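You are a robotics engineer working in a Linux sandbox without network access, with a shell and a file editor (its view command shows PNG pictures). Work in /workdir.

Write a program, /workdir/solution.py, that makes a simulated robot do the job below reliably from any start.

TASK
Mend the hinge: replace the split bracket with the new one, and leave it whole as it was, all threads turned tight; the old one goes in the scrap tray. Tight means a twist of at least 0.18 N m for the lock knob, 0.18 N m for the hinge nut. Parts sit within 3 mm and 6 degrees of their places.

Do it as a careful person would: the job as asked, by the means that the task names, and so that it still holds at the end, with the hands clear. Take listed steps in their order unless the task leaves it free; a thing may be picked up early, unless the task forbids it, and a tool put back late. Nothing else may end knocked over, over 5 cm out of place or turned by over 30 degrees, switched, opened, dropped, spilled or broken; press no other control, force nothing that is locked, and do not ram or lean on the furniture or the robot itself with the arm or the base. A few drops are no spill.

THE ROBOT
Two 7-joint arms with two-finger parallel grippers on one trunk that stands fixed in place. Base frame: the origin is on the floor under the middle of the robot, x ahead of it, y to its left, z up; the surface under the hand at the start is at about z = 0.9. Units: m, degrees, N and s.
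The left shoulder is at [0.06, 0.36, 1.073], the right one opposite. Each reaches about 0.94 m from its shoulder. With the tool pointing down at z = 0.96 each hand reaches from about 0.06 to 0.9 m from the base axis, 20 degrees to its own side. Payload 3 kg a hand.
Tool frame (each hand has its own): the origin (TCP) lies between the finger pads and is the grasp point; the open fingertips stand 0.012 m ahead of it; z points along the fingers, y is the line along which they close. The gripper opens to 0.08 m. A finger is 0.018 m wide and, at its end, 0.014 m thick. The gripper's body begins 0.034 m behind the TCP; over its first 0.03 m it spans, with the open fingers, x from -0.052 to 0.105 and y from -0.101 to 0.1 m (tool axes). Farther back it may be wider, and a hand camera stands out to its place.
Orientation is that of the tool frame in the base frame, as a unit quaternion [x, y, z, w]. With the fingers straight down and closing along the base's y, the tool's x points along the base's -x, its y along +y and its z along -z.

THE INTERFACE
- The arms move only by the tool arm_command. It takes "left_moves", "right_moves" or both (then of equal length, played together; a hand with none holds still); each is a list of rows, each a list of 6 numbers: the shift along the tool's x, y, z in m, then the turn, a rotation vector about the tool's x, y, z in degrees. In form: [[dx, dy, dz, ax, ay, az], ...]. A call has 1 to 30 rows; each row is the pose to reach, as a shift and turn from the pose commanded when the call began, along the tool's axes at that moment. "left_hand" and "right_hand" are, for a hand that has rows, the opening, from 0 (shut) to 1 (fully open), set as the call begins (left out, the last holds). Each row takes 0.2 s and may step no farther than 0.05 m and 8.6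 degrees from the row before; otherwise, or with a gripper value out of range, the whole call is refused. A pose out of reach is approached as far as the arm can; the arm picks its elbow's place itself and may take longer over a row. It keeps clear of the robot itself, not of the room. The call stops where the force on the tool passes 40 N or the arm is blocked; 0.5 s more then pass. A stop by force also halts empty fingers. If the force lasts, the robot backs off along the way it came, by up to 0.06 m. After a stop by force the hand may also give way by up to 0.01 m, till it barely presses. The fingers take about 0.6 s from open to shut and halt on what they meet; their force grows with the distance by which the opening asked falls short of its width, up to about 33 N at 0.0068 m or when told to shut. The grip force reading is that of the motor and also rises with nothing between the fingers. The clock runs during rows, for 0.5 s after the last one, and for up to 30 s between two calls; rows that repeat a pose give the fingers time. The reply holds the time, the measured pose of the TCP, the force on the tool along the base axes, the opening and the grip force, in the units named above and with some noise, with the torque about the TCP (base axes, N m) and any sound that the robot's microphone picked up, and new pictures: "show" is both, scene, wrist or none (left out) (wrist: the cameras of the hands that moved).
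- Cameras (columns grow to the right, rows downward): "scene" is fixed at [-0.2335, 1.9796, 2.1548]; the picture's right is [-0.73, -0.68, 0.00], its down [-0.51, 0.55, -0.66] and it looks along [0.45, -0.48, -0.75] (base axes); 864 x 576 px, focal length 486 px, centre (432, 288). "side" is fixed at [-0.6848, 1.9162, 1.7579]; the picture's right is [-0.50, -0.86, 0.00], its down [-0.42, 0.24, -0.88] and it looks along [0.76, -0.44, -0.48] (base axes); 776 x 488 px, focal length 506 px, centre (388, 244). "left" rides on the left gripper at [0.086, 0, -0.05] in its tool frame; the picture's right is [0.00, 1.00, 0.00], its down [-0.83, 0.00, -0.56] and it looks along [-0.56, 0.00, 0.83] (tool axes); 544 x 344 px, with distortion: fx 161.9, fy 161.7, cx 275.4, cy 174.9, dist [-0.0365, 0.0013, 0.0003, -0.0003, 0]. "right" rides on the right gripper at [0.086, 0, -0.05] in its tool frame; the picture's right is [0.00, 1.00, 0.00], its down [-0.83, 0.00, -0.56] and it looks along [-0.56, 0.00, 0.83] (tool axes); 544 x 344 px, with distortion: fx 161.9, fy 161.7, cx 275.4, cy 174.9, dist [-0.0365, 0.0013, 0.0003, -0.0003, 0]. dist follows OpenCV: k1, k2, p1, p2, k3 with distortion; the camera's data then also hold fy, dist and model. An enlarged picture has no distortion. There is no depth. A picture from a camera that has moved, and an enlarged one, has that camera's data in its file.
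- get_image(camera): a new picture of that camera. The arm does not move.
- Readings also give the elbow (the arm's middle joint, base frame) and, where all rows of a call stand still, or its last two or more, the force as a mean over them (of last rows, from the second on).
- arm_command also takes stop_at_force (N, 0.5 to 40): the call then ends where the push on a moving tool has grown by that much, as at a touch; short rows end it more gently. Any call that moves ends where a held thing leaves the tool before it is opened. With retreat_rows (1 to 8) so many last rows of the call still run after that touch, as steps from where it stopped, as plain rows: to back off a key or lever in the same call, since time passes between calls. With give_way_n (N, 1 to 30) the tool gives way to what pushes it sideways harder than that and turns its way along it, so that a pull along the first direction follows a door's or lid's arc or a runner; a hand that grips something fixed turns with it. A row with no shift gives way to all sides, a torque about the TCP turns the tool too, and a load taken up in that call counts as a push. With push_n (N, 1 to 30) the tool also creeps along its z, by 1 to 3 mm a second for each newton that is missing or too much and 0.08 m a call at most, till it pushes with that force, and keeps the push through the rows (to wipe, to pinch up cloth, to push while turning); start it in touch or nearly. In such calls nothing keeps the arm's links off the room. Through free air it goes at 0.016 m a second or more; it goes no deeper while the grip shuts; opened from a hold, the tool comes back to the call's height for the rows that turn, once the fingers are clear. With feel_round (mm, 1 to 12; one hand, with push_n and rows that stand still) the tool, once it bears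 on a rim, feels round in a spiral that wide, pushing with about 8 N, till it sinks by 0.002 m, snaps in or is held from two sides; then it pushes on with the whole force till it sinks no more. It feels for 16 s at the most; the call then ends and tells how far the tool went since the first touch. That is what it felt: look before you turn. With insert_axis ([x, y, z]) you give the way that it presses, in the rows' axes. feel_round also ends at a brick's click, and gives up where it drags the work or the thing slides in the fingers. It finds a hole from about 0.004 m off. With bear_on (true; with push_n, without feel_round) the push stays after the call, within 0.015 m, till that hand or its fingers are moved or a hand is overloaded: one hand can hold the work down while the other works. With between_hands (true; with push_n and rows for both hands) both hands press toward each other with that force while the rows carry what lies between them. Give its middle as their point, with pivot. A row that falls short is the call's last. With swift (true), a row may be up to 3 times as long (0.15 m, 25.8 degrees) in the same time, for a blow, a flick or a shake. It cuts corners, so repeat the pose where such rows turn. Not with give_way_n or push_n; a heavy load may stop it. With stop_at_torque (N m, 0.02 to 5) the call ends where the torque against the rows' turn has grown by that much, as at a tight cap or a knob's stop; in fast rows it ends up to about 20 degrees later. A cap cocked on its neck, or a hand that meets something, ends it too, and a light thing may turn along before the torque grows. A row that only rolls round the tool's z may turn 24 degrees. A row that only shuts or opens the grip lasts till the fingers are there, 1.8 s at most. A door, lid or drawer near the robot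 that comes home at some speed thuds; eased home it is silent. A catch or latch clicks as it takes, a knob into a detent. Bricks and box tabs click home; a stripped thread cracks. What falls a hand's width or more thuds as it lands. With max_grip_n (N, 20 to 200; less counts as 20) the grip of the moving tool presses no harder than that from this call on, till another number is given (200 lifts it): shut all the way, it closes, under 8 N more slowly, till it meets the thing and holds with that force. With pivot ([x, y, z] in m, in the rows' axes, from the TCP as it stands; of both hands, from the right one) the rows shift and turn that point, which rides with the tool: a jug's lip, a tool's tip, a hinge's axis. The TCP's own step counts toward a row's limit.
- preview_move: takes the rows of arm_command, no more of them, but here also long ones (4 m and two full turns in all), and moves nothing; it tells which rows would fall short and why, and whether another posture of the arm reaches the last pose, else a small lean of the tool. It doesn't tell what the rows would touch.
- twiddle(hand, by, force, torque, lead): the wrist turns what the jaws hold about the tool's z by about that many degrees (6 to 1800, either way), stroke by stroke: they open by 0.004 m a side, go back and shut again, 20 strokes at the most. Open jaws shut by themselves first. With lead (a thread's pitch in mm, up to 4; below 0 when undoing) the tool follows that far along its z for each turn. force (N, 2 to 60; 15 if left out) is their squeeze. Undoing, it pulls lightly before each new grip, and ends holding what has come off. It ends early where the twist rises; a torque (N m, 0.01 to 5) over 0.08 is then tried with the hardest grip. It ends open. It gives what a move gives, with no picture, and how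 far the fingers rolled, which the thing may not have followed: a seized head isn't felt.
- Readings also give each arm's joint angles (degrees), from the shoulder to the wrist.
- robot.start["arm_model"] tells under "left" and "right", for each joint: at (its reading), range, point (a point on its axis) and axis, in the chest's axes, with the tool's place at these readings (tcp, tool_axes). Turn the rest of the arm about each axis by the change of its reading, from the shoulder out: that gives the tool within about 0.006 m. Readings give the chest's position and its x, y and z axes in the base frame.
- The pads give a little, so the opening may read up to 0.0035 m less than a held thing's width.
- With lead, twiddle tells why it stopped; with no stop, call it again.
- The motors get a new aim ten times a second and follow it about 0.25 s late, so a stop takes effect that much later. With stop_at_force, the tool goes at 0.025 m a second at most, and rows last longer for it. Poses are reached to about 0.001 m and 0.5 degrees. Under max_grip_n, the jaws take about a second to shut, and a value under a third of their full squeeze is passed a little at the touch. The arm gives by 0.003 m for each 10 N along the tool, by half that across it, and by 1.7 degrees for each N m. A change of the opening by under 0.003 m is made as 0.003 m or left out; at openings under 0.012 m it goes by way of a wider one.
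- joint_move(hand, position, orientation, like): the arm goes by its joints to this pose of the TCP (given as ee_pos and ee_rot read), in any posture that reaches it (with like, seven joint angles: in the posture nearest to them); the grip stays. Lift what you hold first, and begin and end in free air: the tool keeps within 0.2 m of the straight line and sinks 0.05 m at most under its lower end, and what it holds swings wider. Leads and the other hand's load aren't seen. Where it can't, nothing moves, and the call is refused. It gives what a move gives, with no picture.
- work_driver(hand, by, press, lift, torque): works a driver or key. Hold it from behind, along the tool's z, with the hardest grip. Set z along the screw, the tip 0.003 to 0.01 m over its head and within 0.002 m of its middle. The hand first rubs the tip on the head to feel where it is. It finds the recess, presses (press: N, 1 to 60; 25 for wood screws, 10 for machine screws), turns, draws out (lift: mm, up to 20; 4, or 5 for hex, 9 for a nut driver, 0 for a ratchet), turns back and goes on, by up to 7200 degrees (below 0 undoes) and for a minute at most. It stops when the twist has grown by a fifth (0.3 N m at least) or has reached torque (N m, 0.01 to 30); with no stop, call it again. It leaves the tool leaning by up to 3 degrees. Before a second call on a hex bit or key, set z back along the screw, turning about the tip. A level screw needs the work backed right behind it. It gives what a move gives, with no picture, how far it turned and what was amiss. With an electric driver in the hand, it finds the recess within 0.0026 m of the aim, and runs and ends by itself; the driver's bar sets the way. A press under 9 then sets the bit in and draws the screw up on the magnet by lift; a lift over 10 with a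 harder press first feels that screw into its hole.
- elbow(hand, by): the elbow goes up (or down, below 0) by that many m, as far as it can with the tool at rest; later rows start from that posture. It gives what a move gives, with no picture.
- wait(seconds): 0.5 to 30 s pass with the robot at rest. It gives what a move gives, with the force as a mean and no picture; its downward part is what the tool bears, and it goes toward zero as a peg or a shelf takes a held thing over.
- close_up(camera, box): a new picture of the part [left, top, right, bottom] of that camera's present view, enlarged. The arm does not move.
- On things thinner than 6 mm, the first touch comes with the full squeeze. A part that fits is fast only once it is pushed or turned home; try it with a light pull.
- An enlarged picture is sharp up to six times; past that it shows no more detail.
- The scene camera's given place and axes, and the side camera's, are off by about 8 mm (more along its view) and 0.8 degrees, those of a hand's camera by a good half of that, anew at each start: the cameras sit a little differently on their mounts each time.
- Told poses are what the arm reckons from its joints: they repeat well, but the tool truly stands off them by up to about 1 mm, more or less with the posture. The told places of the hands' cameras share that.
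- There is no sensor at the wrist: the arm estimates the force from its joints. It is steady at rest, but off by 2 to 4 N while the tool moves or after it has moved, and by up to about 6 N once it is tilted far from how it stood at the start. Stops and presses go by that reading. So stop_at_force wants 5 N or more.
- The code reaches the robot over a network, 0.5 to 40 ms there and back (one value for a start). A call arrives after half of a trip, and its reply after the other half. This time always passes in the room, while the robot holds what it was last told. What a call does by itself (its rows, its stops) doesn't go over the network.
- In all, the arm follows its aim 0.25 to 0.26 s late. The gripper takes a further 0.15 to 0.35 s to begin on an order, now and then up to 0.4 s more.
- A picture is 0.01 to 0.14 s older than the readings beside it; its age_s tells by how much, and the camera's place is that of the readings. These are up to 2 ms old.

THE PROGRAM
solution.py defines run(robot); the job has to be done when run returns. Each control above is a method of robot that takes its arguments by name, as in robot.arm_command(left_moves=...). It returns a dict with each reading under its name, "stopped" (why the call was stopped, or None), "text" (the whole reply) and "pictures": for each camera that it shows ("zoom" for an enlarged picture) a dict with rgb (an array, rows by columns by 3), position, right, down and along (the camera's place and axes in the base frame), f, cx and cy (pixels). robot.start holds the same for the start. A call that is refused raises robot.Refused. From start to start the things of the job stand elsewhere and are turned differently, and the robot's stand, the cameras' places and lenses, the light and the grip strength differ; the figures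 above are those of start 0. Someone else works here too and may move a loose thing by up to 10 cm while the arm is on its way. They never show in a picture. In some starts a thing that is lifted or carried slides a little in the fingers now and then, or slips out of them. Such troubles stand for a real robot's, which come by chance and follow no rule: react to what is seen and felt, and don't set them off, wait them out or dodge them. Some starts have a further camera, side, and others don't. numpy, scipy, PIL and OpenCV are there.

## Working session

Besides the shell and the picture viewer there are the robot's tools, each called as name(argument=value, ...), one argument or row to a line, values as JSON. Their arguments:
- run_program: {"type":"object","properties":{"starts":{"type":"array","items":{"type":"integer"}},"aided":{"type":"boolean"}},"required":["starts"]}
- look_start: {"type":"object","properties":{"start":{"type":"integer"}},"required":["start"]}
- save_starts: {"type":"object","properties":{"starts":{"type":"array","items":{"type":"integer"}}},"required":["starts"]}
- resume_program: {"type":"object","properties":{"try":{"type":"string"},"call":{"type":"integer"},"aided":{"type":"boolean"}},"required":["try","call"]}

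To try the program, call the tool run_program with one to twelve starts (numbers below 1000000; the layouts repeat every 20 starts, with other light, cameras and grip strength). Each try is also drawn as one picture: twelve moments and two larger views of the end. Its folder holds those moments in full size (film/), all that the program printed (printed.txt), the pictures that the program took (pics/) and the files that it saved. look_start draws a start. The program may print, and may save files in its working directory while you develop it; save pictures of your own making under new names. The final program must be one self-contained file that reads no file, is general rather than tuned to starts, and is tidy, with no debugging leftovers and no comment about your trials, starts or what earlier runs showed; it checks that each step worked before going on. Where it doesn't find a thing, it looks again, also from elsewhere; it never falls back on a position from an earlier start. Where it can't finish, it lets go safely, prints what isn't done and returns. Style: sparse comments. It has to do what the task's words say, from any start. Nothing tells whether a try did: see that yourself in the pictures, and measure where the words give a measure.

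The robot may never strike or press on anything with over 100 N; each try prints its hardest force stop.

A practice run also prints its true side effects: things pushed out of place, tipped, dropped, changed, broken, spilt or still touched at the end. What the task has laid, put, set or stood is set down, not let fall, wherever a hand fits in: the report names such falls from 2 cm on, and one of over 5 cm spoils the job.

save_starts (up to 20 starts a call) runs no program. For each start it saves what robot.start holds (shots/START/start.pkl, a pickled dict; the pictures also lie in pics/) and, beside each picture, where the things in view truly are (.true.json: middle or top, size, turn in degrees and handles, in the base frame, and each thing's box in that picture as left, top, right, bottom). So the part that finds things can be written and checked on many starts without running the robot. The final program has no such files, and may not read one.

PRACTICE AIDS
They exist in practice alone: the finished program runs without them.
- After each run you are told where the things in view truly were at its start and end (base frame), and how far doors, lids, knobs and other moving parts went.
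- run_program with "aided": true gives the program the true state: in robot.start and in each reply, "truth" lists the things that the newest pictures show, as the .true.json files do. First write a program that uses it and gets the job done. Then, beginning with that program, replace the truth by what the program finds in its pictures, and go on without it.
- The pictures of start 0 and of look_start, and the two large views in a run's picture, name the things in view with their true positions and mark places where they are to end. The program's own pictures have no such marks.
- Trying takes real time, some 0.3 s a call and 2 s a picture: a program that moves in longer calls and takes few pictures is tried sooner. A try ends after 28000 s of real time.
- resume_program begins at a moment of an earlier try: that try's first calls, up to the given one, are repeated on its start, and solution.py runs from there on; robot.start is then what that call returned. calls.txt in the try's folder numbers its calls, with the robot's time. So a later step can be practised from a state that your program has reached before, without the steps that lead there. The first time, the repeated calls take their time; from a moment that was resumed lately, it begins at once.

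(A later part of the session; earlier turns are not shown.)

```bash
cd /workdir; cat src/b_arm.py
```

```text
# Keeping clear: a box is [x, y, z, yaw, half length, half width], with z its top or, if it hangs, its underside

STAND = [at(0.03, 0, 0.01, 0, 0.175, 0.036), at(0.079, 0, 0.02, 0, 0.106, 0.027), at(-0.121, 0, 0.065, 0, 0.009, 0.022),
         at(0.1945, 0, 0.046, 0, 0.0085, 0.03), at(0.228, 0, 0.044, 0, 0.025, 0.014),
         *[at(x, 0, STUD_TOP, 0, 0.004, 0.004) for x in STUDS]]
# The bench, and what may lie on it behind the free strip round the stand; y is toward the robot
GROUND = [at(0, 0, 0.002, 0, 1, 1), at(0, -0.44, 0.04, 0, 1, 0.3)]
TRAY_WALLS = [box for side in (-1, 1) for box in (at(0, 0.047 * side, 0.03, 0, 0.124, 0.002),
                                                  at(0.122 * side, 0, 0.03, 0, 0.002, 0.049))]


def hand_boxes(opening):
    """The fingers, then the camera's bracket, the palm and the wrist in slices that can lean."""
    fingers = [at(0, side * (opening / 2 + half), z, 0, 0.01, half)
               for side in (-1, 1) for z, half in ((-0.012, 0.007), (0.01, 0.016))]
    body = (((-0.1, 0.034), (-0.04, 0.034), 7, 0.03), ((-0.03, 0.034), (0.03, 0.034), 7, 0.101),
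            ((0.03, 0.047), (0.03, 0.1), 5, 0.101), ((0.047, 0.042), (0.05, 0.2), 13, 0.05))
    return fingers + [at(x, 0, z, 0, 0.005, half) for *span, half in body for x, z in np.linspace(*span)]


def least_rise(pitch):
    """How low the TCP may come over a surface with the tool leaning so."""
    return 0.0025 - min(box[2] for box in boxes_at(at(pitch=pitch), hand_boxes(0)))


def part_box(shape, pose, side):
    if shape.round and tilt(pose) < 5:
        pose = at(*pose[:3])
    corners = shape.corners(pose)
    middle = at(*corners.mean(0)[:2], side(corners[:, 2]), pose[3])
    return middle + at(0, 0, 0, 0, *np.abs((corners - middle[:3]) @ axes(middle)).max(0)[:2])


def tool_on(pose, grip):
    """The tool for a grip on a part. It follows a clear lean along the part and reaches its lower side."""
    tool = then(pose, level(grip))
    pitch, roll = tool[4:] * (np.abs(tool[4:]) > 10)
    return level(tool) + at(z=-0.01 * abs(np.sin(np.radians(roll))), pitch=grip[4] + pitch)


def tool_on_rim(shape, pose, yaw, pitch):
    """The tool for a grip across the rim of a round part that has tumbled."""
    rim = placed(pose, shape.edges[shape.edges[:, 9] == -1, :3]).mean(0)
    height = max(rim[2] + 0.003, shape.lowest(pose) + least_rise(pitch))
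    return then(at(*rim[:2], height, yaw), at(0.005 * np.sin(np.radians(pitch)), pitch=pitch))


def boxes_at(pose, boxes):
    boxes = np.array(boxes)
    centres = placed(pose, boxes[:, :3]) - np.outer(boxes[:, 4], [0, 0, abs(np.sin(np.radians(pose[4])))])
    return list(np.c_[centres, boxes[:, 3] + pose[3], boxes[:, 4:]])


def room(hanging, standing):
    """The least gap between hanging boxes and the standing ones that reach up to them."""
    a, b = np.array(hanging).T[:, :, None], np.array(standing).T[:, None]
    cos, sin = np.abs(np.cos(np.radians(a[3] - b[3]))), np.abs(np.sin(np.radians(a[3] - b[3])))
    gaps = []
    for one, other in ((a, b), (b, a)):
        offset = (b[0] - a[0] + 1j * (b[1] - a[1])) * np.exp(-1j * np.radians(one[3]))
        gaps += [np.abs(offset.real) - one[4] - other[4] * cos - other[5] * sin,
                 np.abs(offset.imag) - one[5] - other[4] * sin - other[5] * cos]
    return np.where(a[2] < b[2], np.max(gaps, 0), 1).min()


# Moving

@dataclass(eq=False)
class Part:
    name: str
    shape: Shape
    seat: np.ndarray = None  # on the hinge
    spot: np.ndarray = None  # where to lay it aside, in the hinge's frame with y toward the robot
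    pose: np.ndarray = None
    lost: bool = False
    opening: float = 0.05


class Arm:
    def __init__(self, robot, name, side):
        self.robot, self.name, self.side = robot, name, side
        self.shoulder = np.array([0.06, 0.36 * side])
        self.mount, self.hinge = np.zeros(6), None
        self.load = self.hold = None
        self.shut = self.wound = False
        self.read(robot.start)
        self.aim = self.pose.copy()
        self.first_view = View(robot.start['pictures'][name], self.pose, self.mount)

    def read(self, reply):
        hand = Rotation.from_quat(reply[self.name + '_ee_rot']).as_matrix()
        self.pose = self.unwound(posed(reply[self.name + '_ee_pos'], hand @ DOWN))
        self.width = reply[self.name + '_grip_width']
        self.moment = reply[self.name + '_moment'][2]
        self.swivel = np.abs(reply[self.name + '_joint angles'][:5:2]).max()

    def easy_yaw(self, pose):
        """The yaw there with the wrist in the middle of its range."""
        return bearing(self.shoulder, pose) - 45 * self.side

    def unwound(self, pose):
        return pose + at(yaw=wrap(pose[3] - self.easy_yaw(pose)) + self.easy_yaw(pose) - pose[3])

    def facing(self, pose):
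        """A pose or box in the hinge's frame, from one whose y is toward the robot."""
        front = np.sign(inverse(self.hinge)[1])
        return pose * np.array([1, front, 1, front, 1, 1])

    def spare_reach(self, pose):
        wrist = then(pose, at(z=0.21))
        return 0.088 + np.sqrt(0.715 ** 2 - (wrist[2] - 1.073) ** 2) - apart(wrist, self.shoulder)

    def in_reach(self, pose):
        inward = (self.shoulder - pose[:2]) / apart(pose, self.shoulder)
        return pose + at(*inward * max(0.02 - self.spare_reach(pose), 0))

    def send(self, rows, end, opening=None, **options):
        """Plays rows that lead to the pose end; False where a touch or twist that was asked for stopped them."""
        if opening is not None:
            options[self.name + '_hand'], self.shut = min(opening / 0.08, 1.0), opening == 0
        try:
            reply = self.robot.arm_command(**{self.name + '_moves': np.array(rows, float).tolist()}, **options)
        except self.robot.Refused as refusal:
            raise Mishap(f'refused: {refusal}')
        self.read(reply)
        stopped, short = reply['stopped'] or '', 'out of reach' in reply['text']
        self.wound |= short
        if "row's line" in stopped and 'push_n' not in options:
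            way = end - self.aim
            share = (self.pose - self.aim)[:3] @ way[:3] / (way[:3] @ way[:3] + 1e-12)
            self.aim = self.aim + way * np.clip(share, 0, 1)
        else:
            self.aim = self.pose.copy() if stopped or short or 'push_n' in options else end.copy()
        if self.load and ('left the tool' in stopped or self.width < min(self.load.shape.grips.values()) - 0.012):
            self.load.pose, self.load.lost = self.load_pose(), True
            self.load = None
            raise Mishap('slipped out of the fingers')
        touched = 'stop_at_force' in options and 'limit' in stopped
        if short or (stopped and 'asked' not in stopped and not touched):
            raise Mishap(stopped or 'out of reach')
        return not stopped

    def row(self, pose):
        hand = axes(self.aim) @ DOWN
        turn = Rotation.from_matrix(hand.T @ axes(pose) @ DOWN).as_rotvec(degrees=True)
        return np.r_[(pose - self.aim)[:3] @ hand, turn]

    def follow(self, path, **options):
        while path:
            count = sum(abs(pose[3] - self.aim[3]) < 165 for pose in path[:30])
            if not self.send([self.row(pose) for pose in path[:count]], path[count - 1], **options):
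                return False
            path = path[count:]
        return True

    def go(self, pose, settle=0, step=0.045, **options):
        way = self.unwound(pose) - self.aim
        swift = not self.load and abs(way[3]) > 30
        steps = np.linalg.norm(way[:3]) / (0.02 if self.load else step), np.linalg.norm(way[3:]) / (18 if swift else 8)
        count = max(int(np.ceil(max(steps))), 1)
        path = [self.aim + way * min(i / count, 1) for i in range(1, count + settle + 1)]
        return self.follow(path, **options, **({'swift': True} if swift else {}))

    def go_exactly(self, pose, **options):
        self.go(pose, settle=2, **options)
        for _ in range(2):
            miss = self.unwound(pose) - self.pose
            if np.linalg.norm(miss[:3]) < 0.0004 and np.linalg.norm(miss[3:]) < 0.25:
                break
            self.aim = self.pose.copy()
            self.go(pose, settle=1)

    def go_to_height(self, z, **options):
        return self.go(raised(self.aim, z), **options)

    def travel(self, pose):
        if self.aim[2] < TRAVEL - 0.002:
            self.go_to_height(TRAVEL)
        self.go(self.in_reach(pose), settle=2)

    def rest(self):
        """Goes aside, and there unwinds its joints where they have wound up."""
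        pose = at(0.36, 0.52 * self.side, BENCH + 0.3, 13 * self.side)
        if apart(self.aim, pose) > 0.02:
            with suppress(Mishap):
                self.travel(raised(self.aim, pose[2]))
                self.travel(pose)
        if self.wound or self.swivel > 70 or apart(self.aim, pose) > 0.02:
            turn = Rotation.from_matrix(axes(pose) @ DOWN).as_quat()
            try:
                self.read(self.robot.joint_move(hand=self.name, position=pose[:3].tolist(), orientation=turn.tolist(),
                                                like=REST_JOINTS))
            except self.robot.Refused as refusal:
                raise Mishap(f'refused: {refusal}')
            self.aim, self.wound = self.pose.copy(), False

    def abandon(self):
        """Lowers any load till it bears, lets go and rises."""
        if self.load:
            self.load = None
            self.go_to_height(BENCH + 0.012, stop_at_force=7)
        self.grip(self.width + 0.012)
        self.go_to_height(TRAVEL)

    def grip(self, opening):
        self.send([np.zeros(6)], self.aim, opening)

    def stroke(self, position, by, opening, **options):
        """Sets the fingers, then turns the wrist anticlockwise from above while it creeps to the position."""
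        end = at(*position, self.aim[3] + by)
        last = np.r_[self.row(end)[:3], 0, 0, -by]
        count = max(int(np.ceil(abs(by) / 24)), 1)
        return self.send([last * i / count for i in range(count + 1)], np.r_[end[:4], self.aim[4:]], opening, **options)

    def pulls_free(self):
        start = self.pose[2]
        self.go_to_height(start + 0.0025)
        return self.pose[2] - start > 0.0013

    def twist(self, opening):
        """Turns on against a seated thread, lets go and gives the highest twist that it bore."""
        moments = []
        for _ in range(6):
            self.send([[0, 0, 0, 0, 0, 6]], self.aim - at(yaw=6))
            moments.append(self.moment)
        for _ in range(3):
            self.grip(opening)
            moments.append(self.moment)
        return np.mean(sorted(moments[:6])[-2:]) - np.mean(moments[6:])

    def see(self, points=None):
        """A picture of the whole view, or enlarged round the points."""
        if points is None:
            reply = self.robot.get_image(camera=self.name)
            return View(reply['pictures'][self.name], self.pose, self.mount)
        whole = View(self.first_view.picture, self.pose, self.mount)
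        pixels, size = whole.project(points), np.array(whole.rgb.shape[1::-1])
        low = np.clip(pixels.min(0) - 8, 0, size - 44)
        high = np.clip(pixels.max(0) + 8, low + 44, size)
        reply = self.robot.close_up(camera=self.name, box=[int(n) for n in (*low, *high)])
        return View(reply['pictures']['zoom'], self.pose, self.mount)

    def load_pose(self):
        return then(self.pose, self.hold)

    def tool_for(self, goal):
        return self.unwound(then(goal, inverse(self.hold)))

    def check_hold(self):
        """Measures how the load sits in the fingers; False where it can't be made out."""
        shape, pose = self.load.shape, self.load_pose()
        view = self.see(shape.corners(pose, 0.01))
        for leans in ((0,), (-14, -7, 7, 14)):
            poses = [then(self.pose, at(pitch=lean), self.hold, at(z=z))
                     for lean in leans for z in np.arange(-0.006, 0.005, 0.002)]
            score, found = fit_free([view], shape, poses, 0.01, 36 if shape is KNOB else 3, 0.0005)[0]
            if score > MATCH + 0.05:
                self.hold = then(inverse(self.pose), found)
                return True
        return False
```

```bash
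cd /workdir; cat > sheet017.py <<'E'
import sys,glob,os
from PIL import Image,ImageDraw
run,lo,hi,out=sys.argv[1],int(sys.argv[2]),int(sys.argv[3]),sys.argv[4]
fs=[f for f in sorted(glob.glob(f'runs/{run}/pics/*.png')) if lo<=int(os.path.basename(f).split('_')[0])<=hi]
W=200;n=8
im=Image.new('RGB',(W*n,W*((len(fs)+n-1)//n)))
for i,f in enumerate(fs):
    p=Image.open(f).convert('RGB');p.thumbnail((W,W));d=ImageDraw.Draw(p);d.text((2,2),os.path.basename(f)[:3],fill=(255,255,0))
    im.paste(p,(i%n*W,i//n*W))
im.save(out)
E
python3 sheet017.py 017_start207 535 670 /tmp/s207.png; ls runs/017_start207/pics | grep png | tail -5; python3 sheet017.py 017_start205 110 175 /tmp/s205a.png; python3 sheet017.py 017_start205 455 510 /tmp/s205b.png;python3 sheet017.py 017_start206 260 320 /tmp/s206a.png; python3 sheet017.py 017_start206 495 560 /tmp/s206b.png
python3 - <<'E'
from PIL import Image
ims=[Image.open(f'/tmp/{n}.png') for n in ('s205a','s205b','s206a','s206b')]
im=Image.new('RGB',(1600,sum(i.height for i in ims)));y=0
for i in ims: im.paste(i,(0,y));y+=i.height
im.save('/tmp/s2056.png');print(im.size)
E
```

```text
750_zoom.png
754_zoom.png
759_zoom.png
763_zoom.png
810_zoom.png
(1600, 1400)
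```

View /tmp/s207.png

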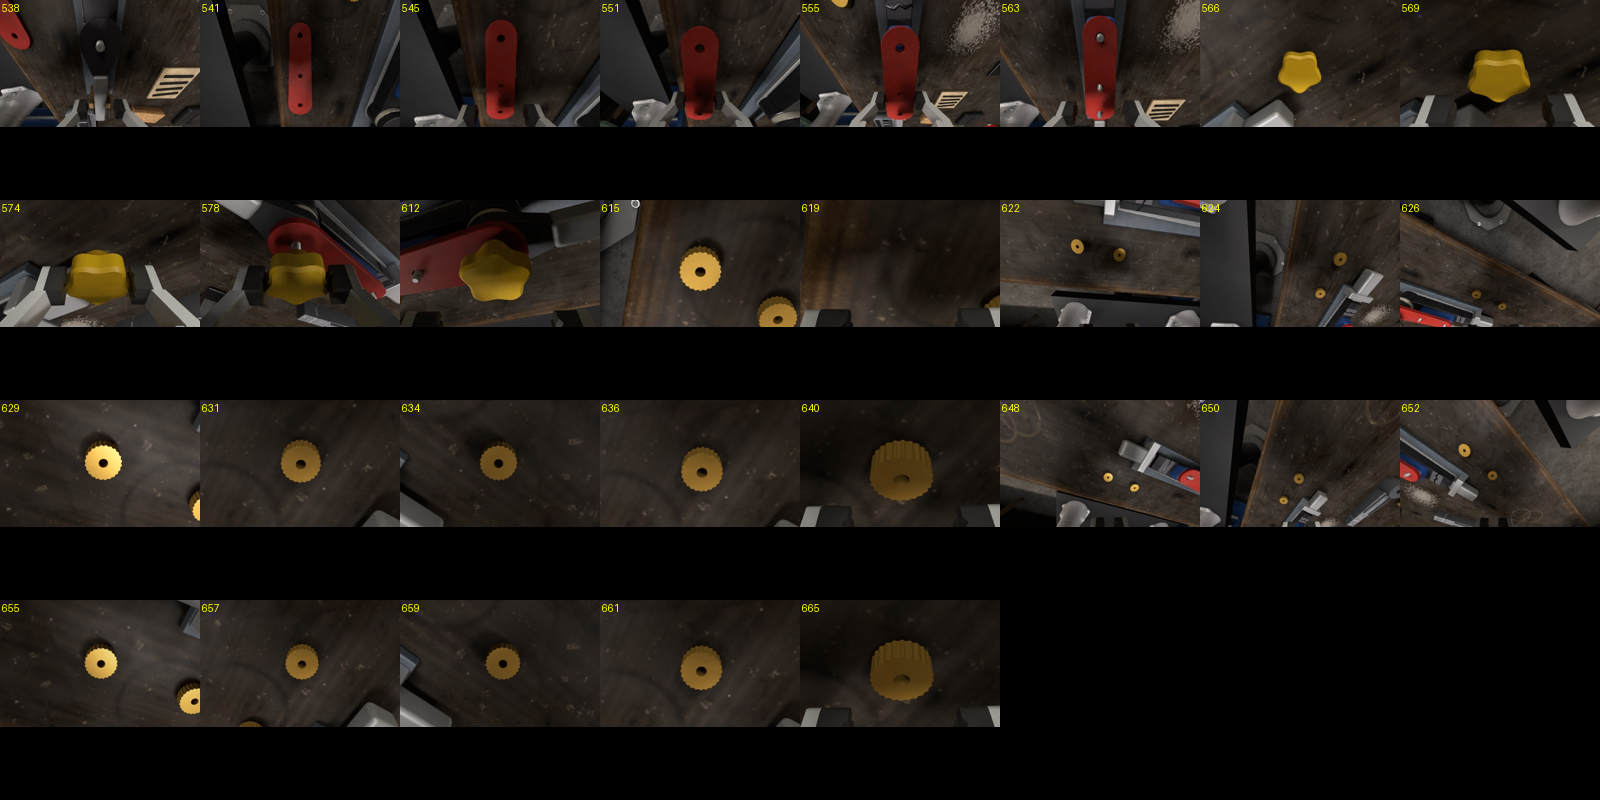

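View /tmp/s2056.png

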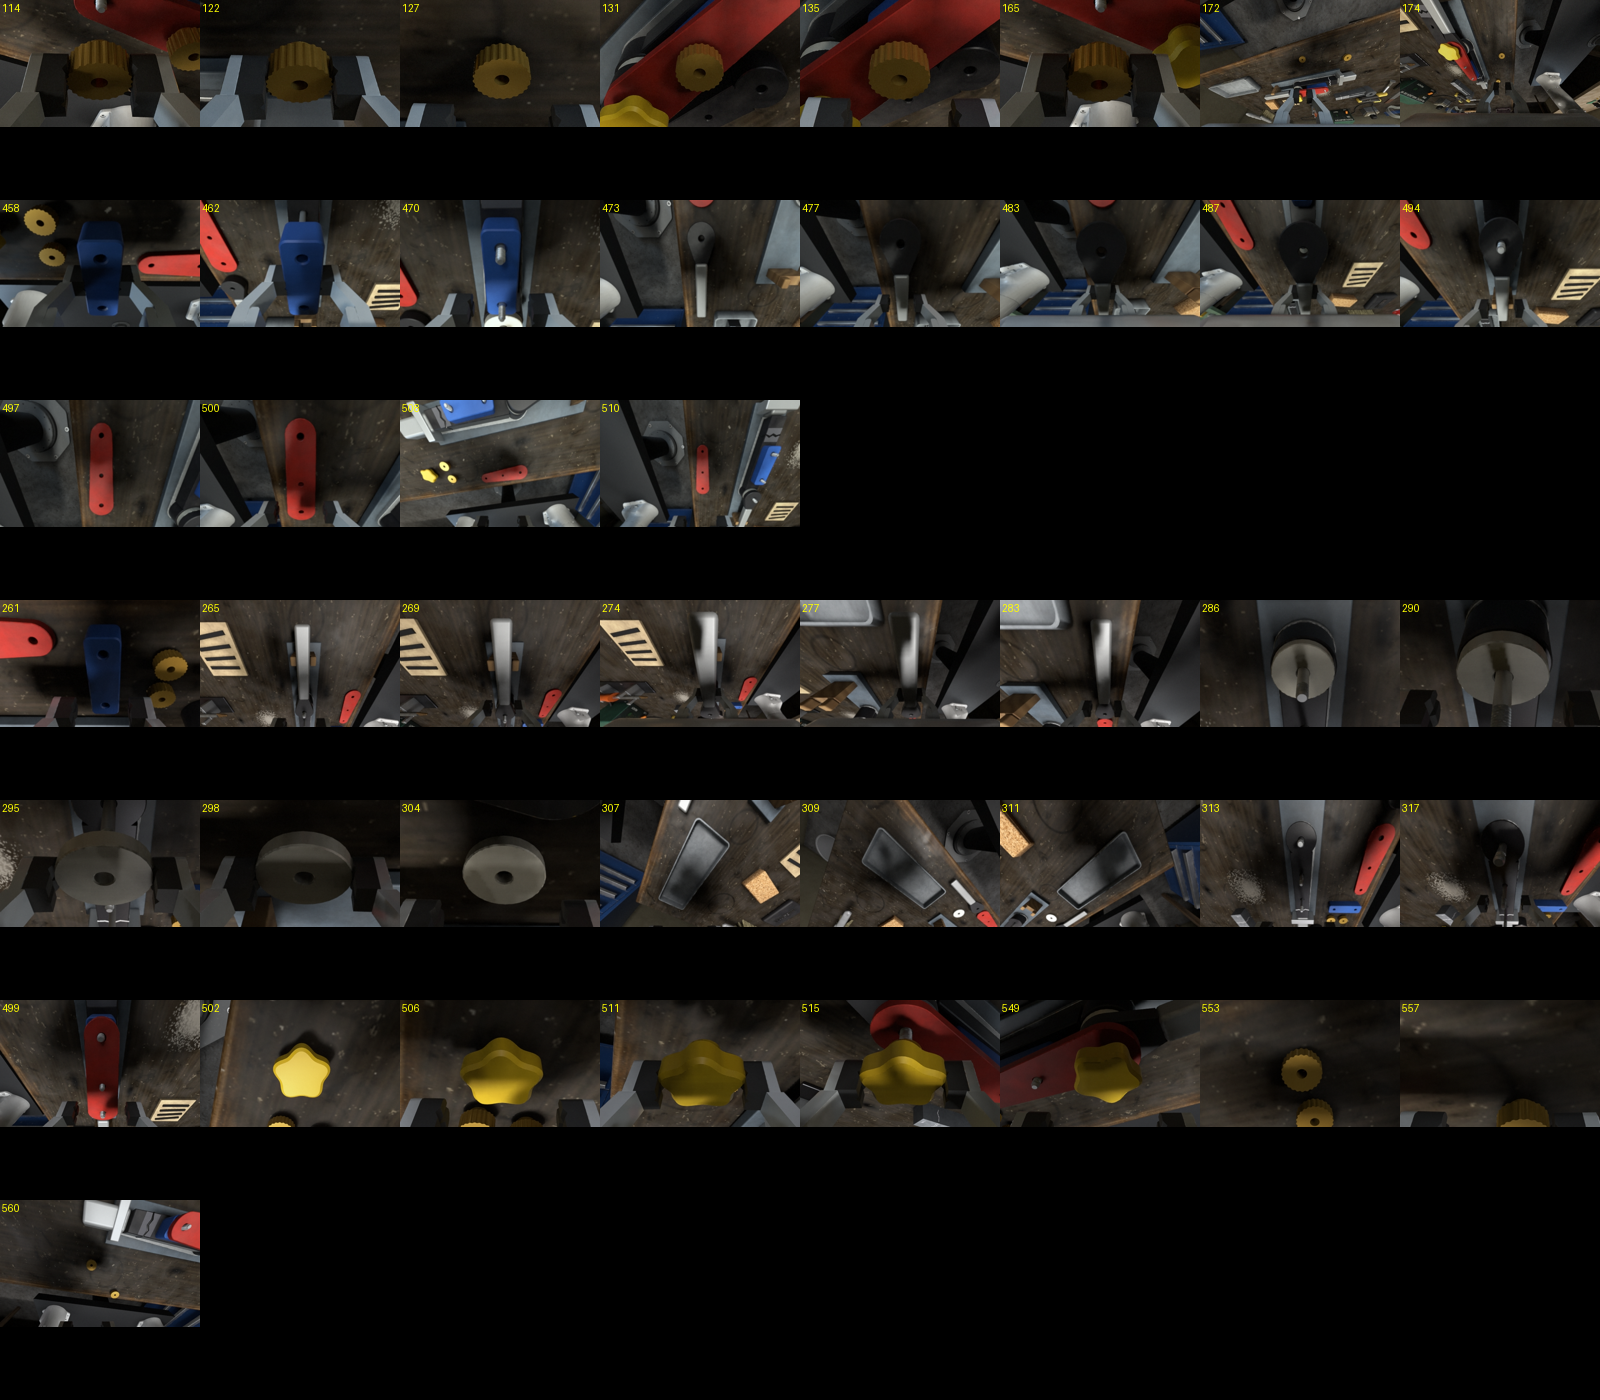

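```bash
cd /workdir; cat mk.sh; sh mk.sh; cmp main.py final_v1.py && echo main_same; diff <(cat main.py) devsol.py | head -120; cat lg.py | head -40; cp devsol.py solution.py
```

```text
cat src/a_vision.py src/b_arm.py src/c_job.py > main.py
cat main.py dev.py > devsol.py
main_same
1484a1485,1577
> 
> 
> # ---- development logging ----
> import pickle, time, traceback
> np.set_printoptions(precision=4, suppress=True, linewidth=220)
> _L, _D = open('log.txt', 'w'), open('data.pkl', 'wb')
> S = dict(n=0, t=0, truth=[], step='', ev=[], out=[])
> def log(*a): print(*a, file=_L, flush=True)
> def P(p): return 'None' if p is None else '[%.4f %.4f %.4f | %.1f %.1f %.1f]' % tuple(p)
> def true_of(name, pose):
>     n = {'new bracket': 'bracket'}.get(name, name.replace('inner ', '').replace('outer ', ''))
>     c = [t for t in S['truth'] if t['name'] == n and 'centre' in t]
>     if not c or pose is None: return ''
>     t = min(c, key=lambda t: np.linalg.norm(np.array(t['centre'][:2]) - pose[:2]))
>     return ' TRUE %s yaw %s tilt %s' % (t['centre'], t['yaw'], t.get('tilt'))
> class Spy:
>     def __init__(s, r): s.r, s.start, s.Refused = r, r.start, r.Refused
>     def arm_command(s, **kw):
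>         n = 'left' if 'left_moves' in kw else 'right'
>         S['n'] += 1
>         o = s.r.arm_command(**kw); S['t'] = o['time_s']
>         rows = kw.pop(n + '_moves')
>         p = posed(o[n + '_ee_pos'], Rotation.from_quat(o[n + '_ee_rot']).as_matrix() @ DOWN)
>         snd = [l for l in o['text'].split('\n') if 'sound' in l.lower() or 'heard' in l.lower()]
>         log('  #%d %.0fs %s %dr' % (S['n'], S['t'], n[0], len(rows)), np.round(np.array(rows[-1]) * [1e3, 1e3, 1e3, 1, 1, 1], 1).tolist(),
>             {k.replace('stop_at_', '').replace(n + '_', ''): round(v, 2) for k, v in kw.items()} or '', '->', P(p), 'w%.1f' % (1000 * o[n + '_grip_width']),
>             'F', np.round(o[n + '_force'], 0).tolist(), 'M%.2f' % o[n + '_moment'][2], 'J%d,%d,%d' % tuple(o[n + '_joint angles'][0:5:2]), (o['stopped'] or '')[:60], *snd)
>         return o
>     def joint_move(s, **kw):
>         S['n'] += 1; S['ev'].append('#%d jm' % S['n'])
>         try: o = s.r.joint_move(**kw)
>         except s.Refused as e: log('  #%d JOINT refused' % S['n'], e); raise
>         log('  #%d JOINT' % S['n'], kw['hand'], o[kw['hand'] + '_joint angles'], o['stopped']); return o
>     def pic(s, o):
>         S['n'] += 1; S['truth'] = o.get('truth', []); S['o'] = o
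>         if S.setdefault('keys', 0) < 1: S['keys'] = 1; log('keys', list(o))
>         return o
>     def get_image(s, **kw): return s.pic(s.r.get_image(**kw))
>     def close_up(s, **kw): return s.pic(s.r.close_up(**kw))
> def hook(cls, name, after, before=None):
>     f = getattr(cls, name)
>     def g(self, *a, **k):
>         if before: before(self, *a, **k)
>         o = f(self, *a, **k)
>         if after: after(self, o, *a, **k)
>         return o
>     setattr(cls, name, g)
> def _see(arm, v, *a):
>     d = dict(v.picture); d['rgb'] = cv2.imencode('.png', d['rgb'])[1]
>     pickle.dump(dict(tag='%d' % S['n'], n=S['n'], arm=arm.name, pic=d, truth=S['truth'], tool=v.tool, mount=arm.mount, hinge=arm.hinge,
>                      hold=arm.hold, load=arm.load and arm.load.name, step=S['step']), _D); _D.flush()
>     log('  #%d picture' % S['n'])
> hook(Arm, 'see', _see)
> _ff, _fr = fit_flat, fit_free
> def fit_flat(*a, **k):
>     o = _ff(*a, **k); S['score'] = o[0]; S['fit'] = o[1]; return o
> def fit_free(*a, **k):
>     o = _fr(*a, **k); S['score'] = o[0][0]; S['fit'] = o[0][1]; return o
> def mid(part, p): return None if p is None else then(p, part.shape.middle + at(z=part.shape.height / 2))
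> hook(Job, 'sight', lambda j, o, part, *a: log('SIGHT', part.name, '%.2f' % S['score'], 'LOST' * (o is None), P(S['fit']), 'was', P(part.pose), 'mid', mid(part, S['fit'])[:3], true_of(part.name, S['fit'])))
> _sv = Job.survey
> def _survey(j, part, g, *a):
>     k = 0
>     for o in _sv(j, part, g, *a):
>         k += 1; log('EXAMINE', part.name, 'ok', P(o), 'guess', P(g), 'mid', mid(part, o)[:3], true_of(part.name, o)); yield o
>     if not k: log('EXAMINE', part.name, '%.2f-' % S['score'], 'guess', P(g), true_of(part.name, g))
> Job.survey = _survey
> hook(Job, 'tumbled_fits', lambda j, o, *a: log('ANY %.2f' % max(x[0] for x in o), P(max(o, key=lambda x: x[0])[1]), 'flat %.2f' % S['score']))
> hook(Arm, 'check_hold', lambda a, o: log('HOLD', a.load.name, o, '%.2f' % S['score'], P(a.hold), 'was', P(S['hold']), 'mid', mid(a.load, a.load_pose())[:3], true_of(a.load.name, a.load_pose())), lambda a: S.update(hold=a.hold))
> hook(Job, 'calibrate', lambda j, o, a, h: log('CAL', a.name, o, a.mount, P(a.hinge)))
> hook(Job, 'press', lambda j, o, g, f: log('PRESS gap %.4f' % o, 'load', P(j.arm.load_pose()), 'goal', P(g)))
> hook(Arm, 'twist', lambda a, o, *x: log('TWIST %.2f' % o))
> hook(Arm, 'pulls_free', lambda a, o: log('FREE', o))
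> hook(Job, 'note_seat', lambda j, o, p: log('HINGE', j.arm.name, P(j.arm.hinge)))
> hook(Job, 'take', None, lambda j, p, g: log('TAKE', p.name, j.arm.name, g[[0, 3, 4]].tolist(), P(p.pose)))
> hook(Job, 'rake', None, lambda j, p: (log('RAKE', p.name, P(p.pose)), S['ev'].append('#%d rake' % S['n'])))
> hook(Job, 'roll', lambda j, o, p: log('TURNED', P(p.pose), 'w %.4f' % j.arm.width))
> hook(Job, 'put_off', lambda j, o, p: o and (log('LANE put off', p.name), S['ev'].append('off')))
> hook(Job, 'turn_up', None, lambda j, p, t: (log('TURN_UP', p.name, P(p.pose)), S['ev'].append('#%d turn' % S['n'])))
> hook(Job, 'make_room', None, lambda j, p: log('LANE room', p.name))
> def _step(j, step, *a):
>     S['step'] = j.steps[0][0] if j.steps else 'end'; log('STEP', S['step'], '/', step.__name__, 'cpu %.0f' % time.process_time())
> hook(Job, 'persist', None, _step)
> def _mishap(e, *a):
>     Exception.__init__(e, *a); log('MISHAP', a[0]); S['ev'].append('#%d %s' % (S['n'], str(a[0]).replace('the ', '')[:44]))
>     if len(S['ev']) > 16: raise Unfinished('too many mishaps (dev)')
> Mishap.__init__ = _mishap
> def run(robot):
>     try:
>         Job(Spy(robot)).run()
>     except Exception:
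>         log(traceback.format_exc()); print(traceback.format_exc()[-300:])
>     print('t %.0f' % S['t'], '; '.join(S['ev'])[:420])
import sys,re
d,a,b=sys.argv[1],int(sys.argv[2]),int(sys.argv[3]); n=0; w=int(sys.argv[4]) if len(sys.argv)>4 else 200
for l in open(f'runs/{d}/log.txt'):
    m=re.match(r'  #(\d+)',l)
    if m: n=int(m[1])
    if a<=n<=b and 'picture' not in l and not l.startswith('HINGE'):
        l=l.strip()
        l=re.sub(r'stopped in row (\d+) \(\w+ hand\): the ',r'!\1 ',l); l=re.sub(r'(?<![\d.])-?0\.0(?![\d])','0',l); l=re.sub(r'\.0(?=[,\] ])','',l)
        l=re.sub(r'(?<![\d.])0\.(\d\d\d)(\d)',r'\1.\2',l); l=re.sub(r'(?<![\d.])1\.(\d\d\d)(\d)',r'1\1.\2',l)
        l=re.sub(r'#(\d+) \d+s',r'#\1',l); l=l.replace(', ',' ').replace("'",'').replace('  ',' ').replace('force on the tool','F').replace('changed by as much as','asked')
        print(l[:w])
```

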